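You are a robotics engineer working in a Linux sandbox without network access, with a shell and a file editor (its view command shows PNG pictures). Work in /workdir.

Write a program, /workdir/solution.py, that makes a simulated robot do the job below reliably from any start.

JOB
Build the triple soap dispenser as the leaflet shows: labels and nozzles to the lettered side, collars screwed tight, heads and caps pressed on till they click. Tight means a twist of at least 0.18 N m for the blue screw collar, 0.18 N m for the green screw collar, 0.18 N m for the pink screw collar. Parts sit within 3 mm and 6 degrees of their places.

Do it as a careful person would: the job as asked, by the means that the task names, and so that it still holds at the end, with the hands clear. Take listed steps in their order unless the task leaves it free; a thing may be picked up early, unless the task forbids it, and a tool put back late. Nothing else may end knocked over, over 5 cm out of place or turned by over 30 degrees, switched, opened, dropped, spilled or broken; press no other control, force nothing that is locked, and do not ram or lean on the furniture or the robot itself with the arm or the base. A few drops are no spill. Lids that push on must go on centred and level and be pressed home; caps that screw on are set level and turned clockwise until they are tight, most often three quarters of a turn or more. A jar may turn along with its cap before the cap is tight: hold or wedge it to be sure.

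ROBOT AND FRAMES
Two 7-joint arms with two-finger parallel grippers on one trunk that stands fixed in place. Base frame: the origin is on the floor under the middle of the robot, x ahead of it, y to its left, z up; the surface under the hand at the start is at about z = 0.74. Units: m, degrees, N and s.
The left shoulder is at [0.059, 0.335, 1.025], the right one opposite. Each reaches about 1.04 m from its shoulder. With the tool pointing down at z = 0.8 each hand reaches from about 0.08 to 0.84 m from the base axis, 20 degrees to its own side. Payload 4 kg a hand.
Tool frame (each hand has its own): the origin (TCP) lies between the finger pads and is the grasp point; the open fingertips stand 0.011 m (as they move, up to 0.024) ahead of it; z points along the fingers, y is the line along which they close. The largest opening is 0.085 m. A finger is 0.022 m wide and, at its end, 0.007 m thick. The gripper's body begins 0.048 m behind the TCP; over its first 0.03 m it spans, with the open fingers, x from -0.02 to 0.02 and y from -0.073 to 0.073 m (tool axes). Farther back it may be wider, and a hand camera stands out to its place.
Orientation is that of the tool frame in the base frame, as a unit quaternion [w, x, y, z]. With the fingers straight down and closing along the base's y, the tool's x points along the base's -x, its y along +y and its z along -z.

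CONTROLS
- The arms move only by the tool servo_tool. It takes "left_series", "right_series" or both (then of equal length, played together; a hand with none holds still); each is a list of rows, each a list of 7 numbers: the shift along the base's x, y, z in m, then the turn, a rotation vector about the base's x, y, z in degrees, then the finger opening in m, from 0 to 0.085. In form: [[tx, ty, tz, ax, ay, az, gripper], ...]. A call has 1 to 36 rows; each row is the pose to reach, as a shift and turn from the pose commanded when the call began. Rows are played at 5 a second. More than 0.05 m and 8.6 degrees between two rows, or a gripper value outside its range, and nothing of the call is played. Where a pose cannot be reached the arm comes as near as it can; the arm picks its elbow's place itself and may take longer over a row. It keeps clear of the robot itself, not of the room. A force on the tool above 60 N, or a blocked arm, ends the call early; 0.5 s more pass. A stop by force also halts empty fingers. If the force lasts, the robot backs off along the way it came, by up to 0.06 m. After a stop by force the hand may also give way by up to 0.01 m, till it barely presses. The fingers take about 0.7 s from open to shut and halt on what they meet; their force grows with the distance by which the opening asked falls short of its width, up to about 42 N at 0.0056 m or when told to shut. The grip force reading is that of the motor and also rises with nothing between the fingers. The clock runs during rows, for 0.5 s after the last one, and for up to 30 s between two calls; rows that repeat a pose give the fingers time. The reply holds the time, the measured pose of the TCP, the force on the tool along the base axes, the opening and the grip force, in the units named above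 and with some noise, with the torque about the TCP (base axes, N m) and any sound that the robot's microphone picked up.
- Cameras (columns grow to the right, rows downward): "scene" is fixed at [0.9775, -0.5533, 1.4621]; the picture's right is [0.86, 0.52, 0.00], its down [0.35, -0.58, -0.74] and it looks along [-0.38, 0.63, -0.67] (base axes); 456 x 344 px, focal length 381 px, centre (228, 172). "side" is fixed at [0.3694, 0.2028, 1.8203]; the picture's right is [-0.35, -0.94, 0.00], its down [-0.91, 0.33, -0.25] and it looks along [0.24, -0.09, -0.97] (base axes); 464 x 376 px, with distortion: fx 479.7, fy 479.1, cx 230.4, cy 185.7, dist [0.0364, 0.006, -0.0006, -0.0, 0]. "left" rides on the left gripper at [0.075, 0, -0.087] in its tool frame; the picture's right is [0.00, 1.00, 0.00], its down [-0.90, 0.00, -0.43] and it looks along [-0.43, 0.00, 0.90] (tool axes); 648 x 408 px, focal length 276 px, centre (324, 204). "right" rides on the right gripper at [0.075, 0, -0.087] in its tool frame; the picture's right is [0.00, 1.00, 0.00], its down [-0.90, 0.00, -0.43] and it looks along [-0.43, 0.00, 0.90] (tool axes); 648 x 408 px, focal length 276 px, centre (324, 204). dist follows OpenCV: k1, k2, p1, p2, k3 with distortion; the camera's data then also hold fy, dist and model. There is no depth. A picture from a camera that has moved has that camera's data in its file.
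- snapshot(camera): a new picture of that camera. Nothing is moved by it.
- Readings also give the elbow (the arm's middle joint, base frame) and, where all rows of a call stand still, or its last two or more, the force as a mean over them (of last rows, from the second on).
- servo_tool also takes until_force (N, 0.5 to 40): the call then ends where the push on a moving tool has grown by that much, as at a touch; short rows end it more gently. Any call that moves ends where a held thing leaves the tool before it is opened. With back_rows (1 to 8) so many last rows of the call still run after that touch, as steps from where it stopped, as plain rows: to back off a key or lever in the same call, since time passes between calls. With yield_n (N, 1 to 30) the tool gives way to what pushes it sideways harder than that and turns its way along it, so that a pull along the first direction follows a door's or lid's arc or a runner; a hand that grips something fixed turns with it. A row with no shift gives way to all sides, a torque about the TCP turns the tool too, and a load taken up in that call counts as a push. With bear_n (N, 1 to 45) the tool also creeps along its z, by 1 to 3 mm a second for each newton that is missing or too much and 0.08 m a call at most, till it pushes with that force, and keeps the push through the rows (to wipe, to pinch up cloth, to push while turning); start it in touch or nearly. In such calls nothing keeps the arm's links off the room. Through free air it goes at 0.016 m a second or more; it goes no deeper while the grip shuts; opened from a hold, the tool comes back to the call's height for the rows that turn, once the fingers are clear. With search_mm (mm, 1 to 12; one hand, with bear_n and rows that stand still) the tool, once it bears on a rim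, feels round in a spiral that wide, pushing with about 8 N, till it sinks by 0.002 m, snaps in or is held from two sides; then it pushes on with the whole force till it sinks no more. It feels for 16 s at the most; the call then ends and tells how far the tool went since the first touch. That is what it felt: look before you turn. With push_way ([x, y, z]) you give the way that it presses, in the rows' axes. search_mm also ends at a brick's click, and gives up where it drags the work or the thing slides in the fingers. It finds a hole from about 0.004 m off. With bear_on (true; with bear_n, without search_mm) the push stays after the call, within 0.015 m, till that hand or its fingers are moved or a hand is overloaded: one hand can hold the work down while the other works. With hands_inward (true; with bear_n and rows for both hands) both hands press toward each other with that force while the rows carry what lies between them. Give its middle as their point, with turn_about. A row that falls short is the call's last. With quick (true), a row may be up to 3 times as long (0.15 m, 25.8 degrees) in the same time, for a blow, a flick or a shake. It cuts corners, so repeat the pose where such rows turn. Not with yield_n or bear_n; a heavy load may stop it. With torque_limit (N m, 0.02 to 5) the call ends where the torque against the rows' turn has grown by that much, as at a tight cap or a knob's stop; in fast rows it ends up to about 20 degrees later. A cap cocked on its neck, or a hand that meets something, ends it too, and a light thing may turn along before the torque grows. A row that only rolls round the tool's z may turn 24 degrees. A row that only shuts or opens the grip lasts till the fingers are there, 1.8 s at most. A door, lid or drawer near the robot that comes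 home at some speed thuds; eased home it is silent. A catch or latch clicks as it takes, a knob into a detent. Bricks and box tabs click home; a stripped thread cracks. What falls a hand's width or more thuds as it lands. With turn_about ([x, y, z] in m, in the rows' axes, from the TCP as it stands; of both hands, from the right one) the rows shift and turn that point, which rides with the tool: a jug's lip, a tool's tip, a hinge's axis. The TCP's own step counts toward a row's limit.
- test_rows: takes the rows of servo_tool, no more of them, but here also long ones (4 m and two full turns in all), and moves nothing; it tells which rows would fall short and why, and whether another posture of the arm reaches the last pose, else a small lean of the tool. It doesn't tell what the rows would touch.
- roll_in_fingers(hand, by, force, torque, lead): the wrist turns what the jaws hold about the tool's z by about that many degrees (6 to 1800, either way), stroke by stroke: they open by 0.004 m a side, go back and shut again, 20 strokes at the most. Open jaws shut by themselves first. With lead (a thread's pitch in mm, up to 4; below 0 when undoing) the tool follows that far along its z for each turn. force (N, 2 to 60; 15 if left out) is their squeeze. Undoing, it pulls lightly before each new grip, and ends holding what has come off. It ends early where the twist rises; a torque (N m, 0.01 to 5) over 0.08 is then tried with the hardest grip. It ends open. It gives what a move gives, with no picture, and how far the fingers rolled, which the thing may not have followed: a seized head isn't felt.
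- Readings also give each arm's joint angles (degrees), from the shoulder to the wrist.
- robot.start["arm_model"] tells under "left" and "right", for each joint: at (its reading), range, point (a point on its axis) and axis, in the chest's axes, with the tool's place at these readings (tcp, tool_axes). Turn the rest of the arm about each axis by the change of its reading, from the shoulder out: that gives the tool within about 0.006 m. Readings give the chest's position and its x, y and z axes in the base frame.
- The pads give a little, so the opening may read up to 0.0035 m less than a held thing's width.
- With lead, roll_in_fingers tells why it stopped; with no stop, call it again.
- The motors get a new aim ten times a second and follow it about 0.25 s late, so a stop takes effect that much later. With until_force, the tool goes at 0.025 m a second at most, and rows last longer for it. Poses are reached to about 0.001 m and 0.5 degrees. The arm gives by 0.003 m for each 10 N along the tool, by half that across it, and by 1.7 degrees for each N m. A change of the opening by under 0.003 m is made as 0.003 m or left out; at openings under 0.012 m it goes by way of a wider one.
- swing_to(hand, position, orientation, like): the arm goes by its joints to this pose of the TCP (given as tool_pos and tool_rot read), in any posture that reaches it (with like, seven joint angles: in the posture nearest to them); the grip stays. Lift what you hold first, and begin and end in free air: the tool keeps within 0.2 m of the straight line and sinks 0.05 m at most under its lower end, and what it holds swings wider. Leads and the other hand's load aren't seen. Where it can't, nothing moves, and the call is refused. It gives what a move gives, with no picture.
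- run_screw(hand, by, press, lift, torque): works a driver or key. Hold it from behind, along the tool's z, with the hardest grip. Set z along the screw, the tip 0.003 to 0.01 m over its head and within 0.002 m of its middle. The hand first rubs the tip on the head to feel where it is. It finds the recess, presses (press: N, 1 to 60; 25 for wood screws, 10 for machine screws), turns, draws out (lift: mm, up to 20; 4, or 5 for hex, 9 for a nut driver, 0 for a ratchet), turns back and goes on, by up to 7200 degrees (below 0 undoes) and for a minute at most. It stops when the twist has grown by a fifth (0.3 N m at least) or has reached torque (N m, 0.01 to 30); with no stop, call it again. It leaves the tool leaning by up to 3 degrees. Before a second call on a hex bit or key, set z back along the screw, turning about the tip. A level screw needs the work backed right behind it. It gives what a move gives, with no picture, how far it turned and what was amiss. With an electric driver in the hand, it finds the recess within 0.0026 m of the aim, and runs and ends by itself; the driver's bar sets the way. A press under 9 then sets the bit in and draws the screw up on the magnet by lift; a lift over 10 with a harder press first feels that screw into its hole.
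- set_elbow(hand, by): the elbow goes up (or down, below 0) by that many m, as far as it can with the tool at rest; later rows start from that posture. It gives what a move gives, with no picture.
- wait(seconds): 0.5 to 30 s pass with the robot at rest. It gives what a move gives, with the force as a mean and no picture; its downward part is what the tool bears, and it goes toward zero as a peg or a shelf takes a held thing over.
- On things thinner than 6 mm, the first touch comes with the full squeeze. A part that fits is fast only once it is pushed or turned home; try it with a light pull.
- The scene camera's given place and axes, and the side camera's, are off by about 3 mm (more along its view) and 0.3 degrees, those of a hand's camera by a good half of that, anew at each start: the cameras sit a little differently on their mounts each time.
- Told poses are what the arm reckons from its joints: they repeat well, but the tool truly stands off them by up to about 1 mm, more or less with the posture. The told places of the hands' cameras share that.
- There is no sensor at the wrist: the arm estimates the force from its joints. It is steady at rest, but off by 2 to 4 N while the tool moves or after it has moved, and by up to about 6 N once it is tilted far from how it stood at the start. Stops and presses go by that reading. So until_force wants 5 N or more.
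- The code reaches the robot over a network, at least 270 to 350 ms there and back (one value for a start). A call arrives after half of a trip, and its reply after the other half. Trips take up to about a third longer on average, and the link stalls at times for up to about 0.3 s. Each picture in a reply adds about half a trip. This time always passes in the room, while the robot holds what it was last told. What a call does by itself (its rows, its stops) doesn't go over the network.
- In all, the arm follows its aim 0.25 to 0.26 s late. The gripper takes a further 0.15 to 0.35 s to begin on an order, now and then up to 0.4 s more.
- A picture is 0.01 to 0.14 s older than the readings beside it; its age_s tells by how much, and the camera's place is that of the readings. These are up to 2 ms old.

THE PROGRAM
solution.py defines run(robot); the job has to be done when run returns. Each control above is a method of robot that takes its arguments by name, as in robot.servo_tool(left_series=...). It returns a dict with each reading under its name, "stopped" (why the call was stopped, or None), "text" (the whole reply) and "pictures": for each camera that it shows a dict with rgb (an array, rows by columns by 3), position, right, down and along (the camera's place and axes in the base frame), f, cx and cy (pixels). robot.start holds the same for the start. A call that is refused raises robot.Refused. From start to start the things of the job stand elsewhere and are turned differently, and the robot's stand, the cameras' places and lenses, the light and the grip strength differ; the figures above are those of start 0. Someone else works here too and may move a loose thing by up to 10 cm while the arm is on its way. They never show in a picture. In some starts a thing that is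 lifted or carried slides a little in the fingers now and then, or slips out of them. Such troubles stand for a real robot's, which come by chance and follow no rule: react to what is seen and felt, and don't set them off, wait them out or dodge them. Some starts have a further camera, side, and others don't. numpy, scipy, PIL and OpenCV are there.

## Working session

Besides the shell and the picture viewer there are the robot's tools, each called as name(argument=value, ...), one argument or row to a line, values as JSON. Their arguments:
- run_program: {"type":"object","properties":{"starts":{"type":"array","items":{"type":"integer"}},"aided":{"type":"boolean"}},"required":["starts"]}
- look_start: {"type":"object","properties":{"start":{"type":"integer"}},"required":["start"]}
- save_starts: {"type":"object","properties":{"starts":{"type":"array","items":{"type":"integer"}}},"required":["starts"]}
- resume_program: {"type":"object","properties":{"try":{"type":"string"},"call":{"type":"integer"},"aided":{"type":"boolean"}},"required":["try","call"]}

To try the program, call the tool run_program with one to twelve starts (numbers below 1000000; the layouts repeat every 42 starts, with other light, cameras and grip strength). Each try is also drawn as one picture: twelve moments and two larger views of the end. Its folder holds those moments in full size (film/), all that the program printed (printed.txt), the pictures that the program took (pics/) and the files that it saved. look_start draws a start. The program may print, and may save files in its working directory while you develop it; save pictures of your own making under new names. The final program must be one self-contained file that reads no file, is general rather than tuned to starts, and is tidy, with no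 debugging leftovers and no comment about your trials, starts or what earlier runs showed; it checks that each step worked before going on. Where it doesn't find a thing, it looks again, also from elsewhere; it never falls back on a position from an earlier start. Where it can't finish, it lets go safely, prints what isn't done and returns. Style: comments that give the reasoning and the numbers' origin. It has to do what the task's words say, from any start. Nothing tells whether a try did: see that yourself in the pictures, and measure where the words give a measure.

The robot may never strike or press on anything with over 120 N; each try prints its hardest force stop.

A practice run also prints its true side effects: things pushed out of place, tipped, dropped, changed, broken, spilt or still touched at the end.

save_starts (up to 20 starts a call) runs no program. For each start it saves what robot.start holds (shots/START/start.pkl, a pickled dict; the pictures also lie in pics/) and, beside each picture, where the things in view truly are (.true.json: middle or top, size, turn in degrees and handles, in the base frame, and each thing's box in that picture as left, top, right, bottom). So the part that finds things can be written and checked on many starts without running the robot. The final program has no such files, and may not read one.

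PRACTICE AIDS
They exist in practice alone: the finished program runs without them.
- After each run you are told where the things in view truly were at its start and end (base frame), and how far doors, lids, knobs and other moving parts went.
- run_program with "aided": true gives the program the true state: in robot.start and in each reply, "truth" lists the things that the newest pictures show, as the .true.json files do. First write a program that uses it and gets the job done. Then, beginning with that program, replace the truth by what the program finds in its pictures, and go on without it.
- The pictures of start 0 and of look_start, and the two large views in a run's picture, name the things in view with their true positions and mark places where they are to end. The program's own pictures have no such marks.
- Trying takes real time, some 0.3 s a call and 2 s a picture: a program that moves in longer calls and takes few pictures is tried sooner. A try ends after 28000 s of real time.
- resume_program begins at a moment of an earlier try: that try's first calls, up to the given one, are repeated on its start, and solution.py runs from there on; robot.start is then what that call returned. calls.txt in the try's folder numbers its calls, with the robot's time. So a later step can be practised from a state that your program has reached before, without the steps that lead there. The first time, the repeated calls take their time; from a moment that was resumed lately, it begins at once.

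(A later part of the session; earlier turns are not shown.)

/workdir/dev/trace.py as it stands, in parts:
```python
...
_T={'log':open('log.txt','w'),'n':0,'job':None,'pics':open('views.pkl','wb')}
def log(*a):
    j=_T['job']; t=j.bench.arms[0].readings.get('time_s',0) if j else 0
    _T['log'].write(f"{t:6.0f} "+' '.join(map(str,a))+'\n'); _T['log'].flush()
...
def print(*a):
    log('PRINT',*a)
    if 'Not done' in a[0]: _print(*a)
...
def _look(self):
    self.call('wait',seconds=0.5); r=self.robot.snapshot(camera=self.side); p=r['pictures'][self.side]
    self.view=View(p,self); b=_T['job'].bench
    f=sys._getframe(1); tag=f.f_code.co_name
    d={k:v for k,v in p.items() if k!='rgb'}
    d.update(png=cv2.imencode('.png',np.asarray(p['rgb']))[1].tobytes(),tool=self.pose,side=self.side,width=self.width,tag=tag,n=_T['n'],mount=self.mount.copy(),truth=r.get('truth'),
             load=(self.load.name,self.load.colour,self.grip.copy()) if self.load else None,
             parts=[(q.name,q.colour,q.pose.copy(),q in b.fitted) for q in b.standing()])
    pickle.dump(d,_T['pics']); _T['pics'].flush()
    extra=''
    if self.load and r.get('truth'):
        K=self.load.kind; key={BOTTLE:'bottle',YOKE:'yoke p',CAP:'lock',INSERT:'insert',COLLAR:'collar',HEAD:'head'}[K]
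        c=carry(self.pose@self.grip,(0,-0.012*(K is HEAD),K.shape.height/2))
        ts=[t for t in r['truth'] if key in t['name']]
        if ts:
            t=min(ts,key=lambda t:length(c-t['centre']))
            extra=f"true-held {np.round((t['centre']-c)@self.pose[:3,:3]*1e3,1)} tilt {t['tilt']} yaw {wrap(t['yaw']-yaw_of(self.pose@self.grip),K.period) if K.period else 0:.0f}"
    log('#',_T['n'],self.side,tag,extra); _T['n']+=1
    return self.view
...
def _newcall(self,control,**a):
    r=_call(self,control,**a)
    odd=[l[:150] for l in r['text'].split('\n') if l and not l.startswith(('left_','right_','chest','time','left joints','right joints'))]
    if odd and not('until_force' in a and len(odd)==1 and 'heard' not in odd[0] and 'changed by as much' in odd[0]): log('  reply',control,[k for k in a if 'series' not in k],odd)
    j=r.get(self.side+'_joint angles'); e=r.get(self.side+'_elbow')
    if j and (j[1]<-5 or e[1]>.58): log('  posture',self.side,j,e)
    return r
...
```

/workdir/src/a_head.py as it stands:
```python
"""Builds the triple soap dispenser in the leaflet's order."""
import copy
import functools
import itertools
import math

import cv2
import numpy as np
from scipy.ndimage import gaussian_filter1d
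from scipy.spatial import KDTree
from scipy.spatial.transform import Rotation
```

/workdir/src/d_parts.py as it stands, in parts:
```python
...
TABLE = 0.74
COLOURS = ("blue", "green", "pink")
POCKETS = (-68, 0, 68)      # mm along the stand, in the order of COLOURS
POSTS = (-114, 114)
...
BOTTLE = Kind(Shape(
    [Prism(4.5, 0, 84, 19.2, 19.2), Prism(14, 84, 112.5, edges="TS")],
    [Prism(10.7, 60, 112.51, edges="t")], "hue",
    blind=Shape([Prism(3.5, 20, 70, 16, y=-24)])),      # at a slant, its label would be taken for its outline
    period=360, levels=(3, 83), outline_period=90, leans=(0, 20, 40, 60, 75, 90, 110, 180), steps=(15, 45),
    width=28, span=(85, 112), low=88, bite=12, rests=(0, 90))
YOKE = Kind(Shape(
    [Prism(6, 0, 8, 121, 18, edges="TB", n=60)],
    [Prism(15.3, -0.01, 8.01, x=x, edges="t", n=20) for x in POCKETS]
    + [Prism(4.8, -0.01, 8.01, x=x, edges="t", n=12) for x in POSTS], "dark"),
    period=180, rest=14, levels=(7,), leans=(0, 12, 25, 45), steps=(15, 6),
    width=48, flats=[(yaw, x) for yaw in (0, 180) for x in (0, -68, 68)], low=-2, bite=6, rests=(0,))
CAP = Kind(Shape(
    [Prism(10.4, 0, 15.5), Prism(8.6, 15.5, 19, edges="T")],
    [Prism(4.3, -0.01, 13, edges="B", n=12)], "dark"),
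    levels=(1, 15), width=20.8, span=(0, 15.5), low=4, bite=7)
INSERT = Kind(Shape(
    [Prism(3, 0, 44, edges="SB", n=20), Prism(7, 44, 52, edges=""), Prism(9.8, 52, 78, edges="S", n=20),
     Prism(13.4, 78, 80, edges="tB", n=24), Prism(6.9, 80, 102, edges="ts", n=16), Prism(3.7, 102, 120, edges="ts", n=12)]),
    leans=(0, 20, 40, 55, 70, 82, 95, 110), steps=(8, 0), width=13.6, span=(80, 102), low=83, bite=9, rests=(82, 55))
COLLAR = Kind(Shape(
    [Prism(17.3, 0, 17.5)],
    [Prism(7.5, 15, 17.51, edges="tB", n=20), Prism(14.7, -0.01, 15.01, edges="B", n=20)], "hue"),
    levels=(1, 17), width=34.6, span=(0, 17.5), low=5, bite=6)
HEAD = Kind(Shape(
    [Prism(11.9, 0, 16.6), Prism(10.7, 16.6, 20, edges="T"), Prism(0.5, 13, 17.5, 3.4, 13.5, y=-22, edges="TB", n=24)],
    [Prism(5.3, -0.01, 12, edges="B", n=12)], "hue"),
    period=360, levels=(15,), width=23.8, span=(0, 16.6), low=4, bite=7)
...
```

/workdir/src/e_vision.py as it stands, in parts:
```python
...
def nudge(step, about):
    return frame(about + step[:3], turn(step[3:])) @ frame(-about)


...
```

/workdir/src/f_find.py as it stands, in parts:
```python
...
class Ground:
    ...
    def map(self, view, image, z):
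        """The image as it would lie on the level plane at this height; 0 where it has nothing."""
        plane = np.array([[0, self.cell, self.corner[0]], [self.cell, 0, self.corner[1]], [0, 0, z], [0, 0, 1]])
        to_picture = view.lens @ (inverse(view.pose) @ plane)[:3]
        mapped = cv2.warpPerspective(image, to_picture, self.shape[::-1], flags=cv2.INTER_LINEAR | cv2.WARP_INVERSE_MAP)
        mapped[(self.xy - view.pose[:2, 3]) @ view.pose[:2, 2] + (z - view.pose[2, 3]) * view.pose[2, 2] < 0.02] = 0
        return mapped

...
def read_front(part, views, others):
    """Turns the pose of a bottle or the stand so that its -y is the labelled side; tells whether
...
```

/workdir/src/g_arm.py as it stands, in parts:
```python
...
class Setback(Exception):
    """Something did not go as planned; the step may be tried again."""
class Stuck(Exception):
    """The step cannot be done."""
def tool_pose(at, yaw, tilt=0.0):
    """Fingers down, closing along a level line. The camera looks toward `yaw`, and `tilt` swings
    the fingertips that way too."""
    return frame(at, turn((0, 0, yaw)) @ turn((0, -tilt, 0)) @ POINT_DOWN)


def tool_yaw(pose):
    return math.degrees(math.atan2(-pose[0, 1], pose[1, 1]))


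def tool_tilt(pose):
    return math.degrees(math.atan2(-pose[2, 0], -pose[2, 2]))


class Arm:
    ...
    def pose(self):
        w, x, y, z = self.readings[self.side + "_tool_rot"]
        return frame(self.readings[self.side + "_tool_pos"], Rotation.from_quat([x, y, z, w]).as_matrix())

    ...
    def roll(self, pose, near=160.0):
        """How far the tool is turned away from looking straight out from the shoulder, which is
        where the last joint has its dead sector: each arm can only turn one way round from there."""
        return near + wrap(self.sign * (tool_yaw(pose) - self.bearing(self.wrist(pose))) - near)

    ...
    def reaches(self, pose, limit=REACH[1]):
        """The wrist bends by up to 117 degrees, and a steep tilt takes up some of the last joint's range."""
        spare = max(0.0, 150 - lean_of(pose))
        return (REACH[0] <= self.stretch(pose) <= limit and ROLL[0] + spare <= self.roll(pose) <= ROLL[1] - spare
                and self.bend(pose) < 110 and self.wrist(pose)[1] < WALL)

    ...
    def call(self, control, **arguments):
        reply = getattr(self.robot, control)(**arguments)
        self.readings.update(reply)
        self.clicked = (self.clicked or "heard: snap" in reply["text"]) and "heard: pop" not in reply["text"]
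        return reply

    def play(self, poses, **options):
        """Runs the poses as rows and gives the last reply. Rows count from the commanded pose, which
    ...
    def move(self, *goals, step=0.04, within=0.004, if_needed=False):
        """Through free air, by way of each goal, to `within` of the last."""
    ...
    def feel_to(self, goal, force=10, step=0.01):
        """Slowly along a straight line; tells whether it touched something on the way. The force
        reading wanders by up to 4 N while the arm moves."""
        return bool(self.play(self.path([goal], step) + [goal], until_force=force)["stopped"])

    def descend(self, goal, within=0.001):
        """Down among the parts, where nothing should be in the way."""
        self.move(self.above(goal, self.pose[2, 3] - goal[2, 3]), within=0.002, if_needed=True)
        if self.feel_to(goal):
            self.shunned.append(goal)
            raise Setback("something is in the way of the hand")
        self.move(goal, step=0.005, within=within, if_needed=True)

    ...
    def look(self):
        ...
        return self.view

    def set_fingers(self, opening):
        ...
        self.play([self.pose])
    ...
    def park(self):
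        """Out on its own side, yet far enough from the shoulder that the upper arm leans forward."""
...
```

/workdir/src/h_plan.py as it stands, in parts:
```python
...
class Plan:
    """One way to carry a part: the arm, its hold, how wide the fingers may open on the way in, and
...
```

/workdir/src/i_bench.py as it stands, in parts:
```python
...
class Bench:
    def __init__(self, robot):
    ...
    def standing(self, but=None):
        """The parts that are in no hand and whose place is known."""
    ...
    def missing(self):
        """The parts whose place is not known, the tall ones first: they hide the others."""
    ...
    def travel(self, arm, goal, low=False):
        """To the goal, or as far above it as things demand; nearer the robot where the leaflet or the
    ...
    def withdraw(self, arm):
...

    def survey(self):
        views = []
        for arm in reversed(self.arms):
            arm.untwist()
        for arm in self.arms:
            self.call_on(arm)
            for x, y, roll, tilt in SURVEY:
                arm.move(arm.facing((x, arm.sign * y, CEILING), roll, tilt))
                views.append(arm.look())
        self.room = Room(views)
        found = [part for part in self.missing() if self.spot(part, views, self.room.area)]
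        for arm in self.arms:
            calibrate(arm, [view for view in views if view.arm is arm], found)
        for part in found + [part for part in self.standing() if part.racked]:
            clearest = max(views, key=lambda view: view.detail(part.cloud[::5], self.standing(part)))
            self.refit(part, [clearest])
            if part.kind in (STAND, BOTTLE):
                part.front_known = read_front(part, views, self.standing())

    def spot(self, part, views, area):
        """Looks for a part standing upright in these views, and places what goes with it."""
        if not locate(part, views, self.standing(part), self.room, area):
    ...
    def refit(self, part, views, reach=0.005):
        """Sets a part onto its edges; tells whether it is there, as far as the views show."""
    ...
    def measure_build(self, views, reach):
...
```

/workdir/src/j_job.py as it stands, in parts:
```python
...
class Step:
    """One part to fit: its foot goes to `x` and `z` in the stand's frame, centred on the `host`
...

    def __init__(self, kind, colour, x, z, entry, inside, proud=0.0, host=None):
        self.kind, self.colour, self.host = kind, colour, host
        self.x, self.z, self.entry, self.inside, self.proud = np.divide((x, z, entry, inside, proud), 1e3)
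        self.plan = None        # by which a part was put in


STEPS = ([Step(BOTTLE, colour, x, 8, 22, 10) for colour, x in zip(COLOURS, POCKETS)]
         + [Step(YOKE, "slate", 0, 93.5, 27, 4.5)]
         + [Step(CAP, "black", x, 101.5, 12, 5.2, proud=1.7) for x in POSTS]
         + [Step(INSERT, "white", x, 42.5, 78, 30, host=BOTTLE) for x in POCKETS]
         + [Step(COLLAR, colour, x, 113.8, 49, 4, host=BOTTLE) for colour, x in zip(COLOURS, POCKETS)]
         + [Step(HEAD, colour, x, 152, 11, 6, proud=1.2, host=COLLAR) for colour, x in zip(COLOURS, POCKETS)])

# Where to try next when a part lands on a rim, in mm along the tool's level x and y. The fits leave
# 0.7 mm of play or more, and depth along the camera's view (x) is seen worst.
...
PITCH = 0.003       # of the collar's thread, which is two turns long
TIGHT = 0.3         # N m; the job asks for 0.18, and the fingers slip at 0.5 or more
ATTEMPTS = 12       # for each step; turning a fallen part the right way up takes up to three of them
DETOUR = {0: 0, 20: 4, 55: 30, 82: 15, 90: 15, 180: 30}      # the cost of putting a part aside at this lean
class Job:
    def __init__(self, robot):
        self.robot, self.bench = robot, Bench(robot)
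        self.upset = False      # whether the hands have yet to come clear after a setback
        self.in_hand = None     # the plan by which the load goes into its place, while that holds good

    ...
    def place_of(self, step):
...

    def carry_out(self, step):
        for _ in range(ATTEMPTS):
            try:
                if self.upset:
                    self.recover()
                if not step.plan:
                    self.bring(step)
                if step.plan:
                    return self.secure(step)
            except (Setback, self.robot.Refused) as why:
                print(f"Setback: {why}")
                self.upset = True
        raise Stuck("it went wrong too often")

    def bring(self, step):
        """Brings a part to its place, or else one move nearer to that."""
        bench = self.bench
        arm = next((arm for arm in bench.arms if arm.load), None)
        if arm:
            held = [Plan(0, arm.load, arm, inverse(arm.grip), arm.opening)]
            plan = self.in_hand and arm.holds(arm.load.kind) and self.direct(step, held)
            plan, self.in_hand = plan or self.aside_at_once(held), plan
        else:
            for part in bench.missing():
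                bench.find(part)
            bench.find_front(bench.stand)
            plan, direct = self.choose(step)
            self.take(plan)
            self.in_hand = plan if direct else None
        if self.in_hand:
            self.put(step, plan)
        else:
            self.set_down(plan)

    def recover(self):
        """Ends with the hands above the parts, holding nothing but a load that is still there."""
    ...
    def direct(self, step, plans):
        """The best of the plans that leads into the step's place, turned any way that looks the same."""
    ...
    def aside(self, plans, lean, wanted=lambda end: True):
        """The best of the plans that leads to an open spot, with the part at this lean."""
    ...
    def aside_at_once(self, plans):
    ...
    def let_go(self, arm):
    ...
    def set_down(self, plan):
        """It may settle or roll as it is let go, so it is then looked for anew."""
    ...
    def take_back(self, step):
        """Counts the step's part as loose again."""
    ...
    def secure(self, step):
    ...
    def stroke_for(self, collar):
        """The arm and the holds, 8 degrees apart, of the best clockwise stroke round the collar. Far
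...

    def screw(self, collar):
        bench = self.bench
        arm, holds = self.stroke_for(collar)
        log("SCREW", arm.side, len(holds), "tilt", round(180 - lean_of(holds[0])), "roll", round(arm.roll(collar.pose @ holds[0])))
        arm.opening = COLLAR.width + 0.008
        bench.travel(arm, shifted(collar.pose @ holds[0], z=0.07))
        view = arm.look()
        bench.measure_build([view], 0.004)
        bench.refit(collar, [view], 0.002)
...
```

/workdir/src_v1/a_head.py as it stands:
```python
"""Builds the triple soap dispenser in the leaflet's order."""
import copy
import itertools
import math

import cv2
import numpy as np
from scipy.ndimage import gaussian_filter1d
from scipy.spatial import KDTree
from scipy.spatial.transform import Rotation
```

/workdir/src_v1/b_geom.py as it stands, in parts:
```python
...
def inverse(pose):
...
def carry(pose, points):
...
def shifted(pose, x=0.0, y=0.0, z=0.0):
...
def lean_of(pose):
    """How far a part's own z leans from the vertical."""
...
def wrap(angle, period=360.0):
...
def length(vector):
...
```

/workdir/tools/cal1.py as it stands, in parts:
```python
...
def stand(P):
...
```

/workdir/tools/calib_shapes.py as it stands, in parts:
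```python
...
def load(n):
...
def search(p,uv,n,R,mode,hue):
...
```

```bash
cd /workdir && cat > tools/ed.py <<'EOF'
def sub(path,old,new,end=None):
    p='/workdir/src/'+path; s=open(p).read()
    if end is None:
        assert s.count(old)==1,(path,old,s.count(old)); s=s.replace(old,new)
    else:
        a=s.index(old); b=s.index(end,a) if end else len(s); s=s[:a]+new+s[b:]
    open(p,'w').write(s)
EOF
python3 - <<'EOF'
exec(open('/workdir/tools/ed.py').read())
sub('j_job.py','    def screw(self','''    def stroke(self, arm, collar, holds, way):
        """Grips the collar, turns it along the holds (way 1) or back (way -1), and lets go. Gives the
        angle and the last twist, counted from the reading of the open hand."""
        holds, idle = holds[::way], arm.twist
        arm.move(shifted(arm.pose, z=0.004), shifted(collar.pose @ holds[0], z=0.004), collar.pose @ holds[0], within=0.001, if_needed=True)
        arm.set_fingers(0)
        if not arm.holds(COLLAR):
            raise Setback(f"the fingers did not close on the {collar.name}")
        # The tool follows the lead with half a millimetre of push; the last two holds are kept for tightening.
        poses = [shifted(collar.pose @ hold, z=-0.0005 - way * PITCH * 8 * k / 360) for k, hold in enumerate(holds[:-2])]
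        stopped = arm.play(poses[1:] + poses[-1:], torque_limit=TIGHT if way > 0 else 1.5)["stopped"]
        angle = wrap(tool_yaw(poses[0]) - tool_yaw(arm.pose) - 150 * way) + 150 * way
        # The hand springs back from that stop, so the collar is tightened by plain steps of 3 degrees.
        for _ in range(8):
            if way > 0 and (stopped or arm.twist - idle > TIGHT / 2) and arm.twist - idle < 1.5 * TIGHT:
                arm.play([nudge(np.array([0, 0, 0, 0, 0, -3.0]), collar.pose[:3, 3]) @ arm.pose] * 2)
        loaded = arm.twist
        arm.set_fingers(COLLAR.width + 0.008)
        collar.pose = shifted(collar.pose, z=-PITCH * angle / 360)
        log("stroke", round(angle), bool(stopped), idle, loaded, arm.twist, round((arm.pose[2, 3] - poses[0][2, 3]) * 1e3, 1))
        return angle, loaded - arm.twist

    def screw(self, step):
        """The collar is tight after about 720 degrees. If it stops well before that it is cocked, and
        if it goes on much longer the thread has not taken: then it is undone and set on anew."""
        bench, collar = self.bench, step.plan.part
        arm, holds = self.stroke_for(collar)
        log("SCREW", arm.side, len(holds), "tilt", round(180 - lean_of(holds[0])), "roll", round(arm.roll(collar.pose @ holds[0])))
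        arm.opening = COLLAR.width + 0.008
        bench.travel(arm, shifted(collar.pose @ holds[0], z=0.07))
        view = arm.look()
        bench.measure_build([view], 0.004)
        bench.refit(collar, [view], 0.002)
        arm.descend(collar.pose @ holds[0])

        def turned():
            return (self.place_of(step)[2, 3] - collar.pose[2, 3]) / PITCH * 360

        while turned() < 1150:
            angle, twist = self.stroke(arm, collar, holds, 1)
            if twist >= TIGHT and (turned() > 660 or angle < 20):       # an early stop is tried with a fresh grip
                break
        log("TIGHT", round(turned()))
        if 400 < turned() < 1150:
            return bench.withdraw(arm)
        while turned() > -60:
            if self.stroke(arm, collar, holds, -1)[0] > -20:
                raise Stuck(f"the {collar.name} is jammed")
        collar.pose[2, 3] = self.place_of(step)[2, 3]
        self.take_back(step)
        raise Setback(f"the {collar.name} did not run down its thread")

    def stand_down(self):
        """Puts down what is still held, if need be on whatever is below, and takes the hands away."""
        for arm in self.bench.arms:
            with contextlib.suppress(Stuck, *self.setbacks):
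                if arm.load:
                    self.set_down(self.aside_at_once(self.as_held(arm)))
            with contextlib.suppress(*self.setbacks):
                if arm.load:
                    arm.feel_to(shifted(arm.pose, z=TABLE - arm.pose[2, 3]), force=7)
                    self.let_go(arm)
                self.bench.withdraw(arm)
                arm.park()


def run(robot):
    job, steps = Job(robot), list(STEPS)
    try:
        job.persist(job.bench.survey)
        while steps:
            job.persist(functools.partial(job.advance, steps[0]))
            steps.pop(0)
        print("The dispenser is built.")
    except Stuck as why:
        print(f"Stopped, because {why}. Not done: {', '.join(step.name for step in steps)}.")
    finally:
        job.stand_down()
''','')
sub('j_job.py','    def carry_out(self','''    def persist(self, action):
        """Repeats the action till it tells that it is done."""
        for _ in range(ATTEMPTS):
            try:
                if self.upset:
                    self.recover()
                if action():
                    return
            except self.setbacks as why:
                print(f"Setback: {why}")
                self.upset = True
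        raise Stuck("it went wrong too often")

    def advance(self, step):
        """Gets the step done, or else one move nearer to that."""
        if not step.plan:
            self.bring(step)
        if step.plan:
            self.secure(step)
        return bool(step.plan)

    @staticmethod
    def as_held(arm):
        return [Plan(0, arm.load, arm, inverse(arm.grip), arm.opening)]

    def bring(self, step):
        """Takes a part, unless one is in hand, to its place or to where it can be taken better."""
        bench = self.bench
        arm = next((arm for arm in bench.arms if arm.load), None)
        if arm:
            plan = self.in_hand and arm.holds(arm.load.kind) and self.direct(step, self.as_held(arm))
            plan, self.in_hand = plan or self.aside_at_once(self.as_held(arm)), plan
''','        else:\n            for part in bench.missing()')
sub('j_job.py','''        self.robot, self.bench = robot, Bench(robot)
''','''        self.bench, self.setbacks = Bench(robot), (Setback, robot.Refused)
''')
sub('j_job.py','''    def __init__(self, kind, colour, x, z, entry, inside, proud=0.0, host=None):
        self.kind, self.colour, self.host = kind, colour, host
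''','''    def __init__(self, name, kind, colour, x, z, entry, inside, proud=0.0, host=None):
        self.name, self.kind, self.colour, self.host = name, kind, colour, host
''')
sub('j_job.py','STEPS = (','''STEPS = ([Step(f"{colour} bottle", BOTTLE, colour, x, 8, 22, 10) for colour, x in zip(COLOURS, POCKETS)]
         + [Step("yoke", YOKE, "slate", 0, 93.5, 27, 4.5)]
         + [Step(f"{side} cap", CAP, "black", x, 101.5, 12, 5.2, proud=1.7) for side, x in zip(("left", "right"), POSTS)]
         + [Step(f"{colour} bottle's insert", INSERT, "white", x, 42.5, 78, 30, host=BOTTLE) for colour, x in zip(COLOURS, POCKETS)]
         + [Step(f"{colour} collar", COLLAR, colour, x, 113.8, 49, 4, host=BOTTLE) for colour, x in zip(COLOURS, POCKETS)]
         + [Step(f"{colour} head", HEAD, colour, x, 152, 11, 6, proud=1.2, host=COLLAR) for colour, x in zip(COLOURS, POCKETS)])

''','# Where to try next')
sub('j_job.py','ATTEMPTS = 12 ','ATTEMPTS = 16 ')
sub('a_head.py','import copy\n','import contextlib\nimport copy\n')
sub('i_bench.py','''                part.front_known = read_front(part, views, self.standing())

    def spot''','''                part.front_known = read_front(part, views, self.standing())
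        return True

    def spot''')
sub('i_bench.py','''    def survey(self):
        views = []''','''    def survey(self):
        """Finds the room and the parts, and calibrates the cameras on them."""
        views = []''')
EOF
cat > dev/droptest.py <<'EOF'
_take=Job.take; _D={}
def _newtake(self,plan):
    _take(self,plan); b,arm,part=self.bench,plan.arm,plan.part
    rng=_D.setdefault('rng',np.random.default_rng(int(b.stand.pose[0,3]*1e6)))
    if part.kind in _D or part.kind not in DROPS or (part.kind not in(YOKE,) and rng.random()<0.4): return
    away=self.aside(self.as_held(arm),0)
    if not away: return
    _D[part.kind]=1
    goal=away.end@away.hold
    b.travel(arm,shifted(goal,z=0.09 if part.kind is not INSERT else 0.04),low=True)
    if part.kind is not YOKE:
        for _ in range(20):
            t=rng.choice([-1,1])*rng.uniform(25,50)+tool_tilt(arm.pose); g=tool_pose(arm.pose[:3,3],tool_yaw(arm.pose),t)
            if abs(t)<50 and arm.reaches(g): arm.move(g,within=.01); break
    arm.set_fingers(part.kind.width+0.02); arm.call('wait',seconds=1); arm.set_fingers(0)
    log('TESTDROP',part.name)
    raise Setback('the held thing left the tool (test)')
Job.take=_newtake
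DROPS=(BOTTLE,YOKE,CAP,INSERT,COLLAR,HEAD)
EOF
python3 - <<'EOF'
p='/workdir/dev/trace.py'; s=open(p).read()
s=s.replace("""    odd=[l[:150] for l in r['text'].split('\\n') if l and not l.startswith(('left_','right_','chest','time','left joints','right joints'))]""","""    odd=[l[:150] for l in r['text'].split('\\n') if l and not l.startswith(('left_','right_','chest','time','left joints','right joints','stops so far'))]""")
s=s.replace("""    log('#',_T['n']""","""    if tag=='take' and r.get('truth'):
        q=f.f_locals['part']; c=carry(q.pose,(0,-0.012*(q.kind is HEAD),q.kind.shape.height/2))
        t=min(r['truth'],key=lambda t:length(c-t['centre']))
        if not q.stands or t['tilt']>1: extra=f"true-lying {np.round((t['centre']-c)*1e3,1)} tilt {t['tilt']} / {lean_of(q.pose):.0f}"
    log('#',_T['n']""")
open(p,'w').write(s)
EOF
cat > tools/odd.py <<'EOF'
import sys,re,glob
# compact list of unusual events; one line per TAKE
for f in sorted(glob.glob(f'/workdir/runs/{sys.argv[1]}/log.txt')):
    print('==',f.split('/')[-2]); take=''; ev=[]; seen=False; nb=0
    def flush():
        global ev
        m=re.search(r'lean (\d+) (\d+)',take)
        if ev or (m and m.groups()!=('0','0')): print(re.sub(' +',' ',take).replace('TAKE ','').replace('cost ','c').replace('tilt ','t').replace(' lean 0 0','').split(' roll')[0],'|',' '.join(ev)[:330])
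        ev=[]
    for l in open(f):
        l=l.rstrip()
        if ' TAKE ' in l: flush(); take=l; seen=False; nb=0; continue
        if 'PRINT' in l and 'left the tool' not in l and 'is built' not in l: ev.append('['+l.split('PRINT ')[1].replace('Setback: ','')[:70]+']')
        if 'TESTDROP' in l: ev.append('TD')
        m=re.search(r'FOUND (.*) \[.*\] (\d+)',l)
        if m: ev.append('F:'+m.group(1).split()[-1][:3]+m.group(2))
        if ' TOP ' in l: ev.append('TOP'+l.split()[-1]); nb=0
        if ' bear ' in l:
            nb+=1
            if l.split()[2]=='6' and (nb>3 or 'False' in l): ev.append(f'b{nb-1}'+'x'*('False' in l))
        m=re.search(r'TIGHT (\S+)',l)
        if m and not 670<int(m.group(1))<760: ev.append('turn'+m.group(1))
        m=re.search(r'FITTED .* (\S+) \w+$',l)
        if m and abs(float(m.group(1)))>2.5: ev.append('yaw'+m.group(1))
        if 'Error' in l: ev.append(l[:80])
        if '  reply' in l:
            if 'left the tool' in l: ev.append('DROP@'+l.split()[0]+('(thud)' if 'thud' in l else ''))
            elif 'blocked' in l or 'force on the tool was' in l: ev.append('BLOCKED@'+l.split()[0])
            elif 'heard: snap' not in l and 'torque_limit' not in l and 'bear_n' not in l and 'thud' not in l: ev.append(re.sub(' +',' ',l)[:150])
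        m=re.search(r'# (\d+) .*true-held \[([^\]]*)\] tilt (\d+) yaw (-?\d+)',l)
        if m and not seen:
            v=[float(x) for x in m.group(2).split()]
            if max(map(abs,v))>2.9 or int(m.group(3))>2 or abs(int(m.group(4)))>3: ev.append(f'#{m.group(1)}{v}t{m.group(3)}y{m.group(4)}'.replace(' ','')); seen=True
        m=re.search(r'# (\d+) .*true-lying \[([^\]]*)\] tilt (\d+) / (\d+)',l)
        if m:
            v=[float(x) for x in m.group(2).split()]
            if max(map(abs,v))>2.9 or abs(int(m.group(3))-int(m.group(4)))>5: ev.append(f'L#{m.group(1)}{v}t{m.group(3)}'.replace(' ',''))
        m=re.search(r'TOUCH \S+ (-?[\d.]+)',l)
        if m and abs(float(m.group(1)))>1.9: ev.append('T'+m.group(1))
    flush()
EOF
tools/build.sh dev/trace.py dev/droptest.py && export OMP_NUM_THREADS=1 && python3 tools/planall.py 4 7
```

```text
4 15s ASIDE pink bottle l c1 t-20>-20 l0>0
7 25s ASIDE green head r c14 t-38>-37 l0>0
```

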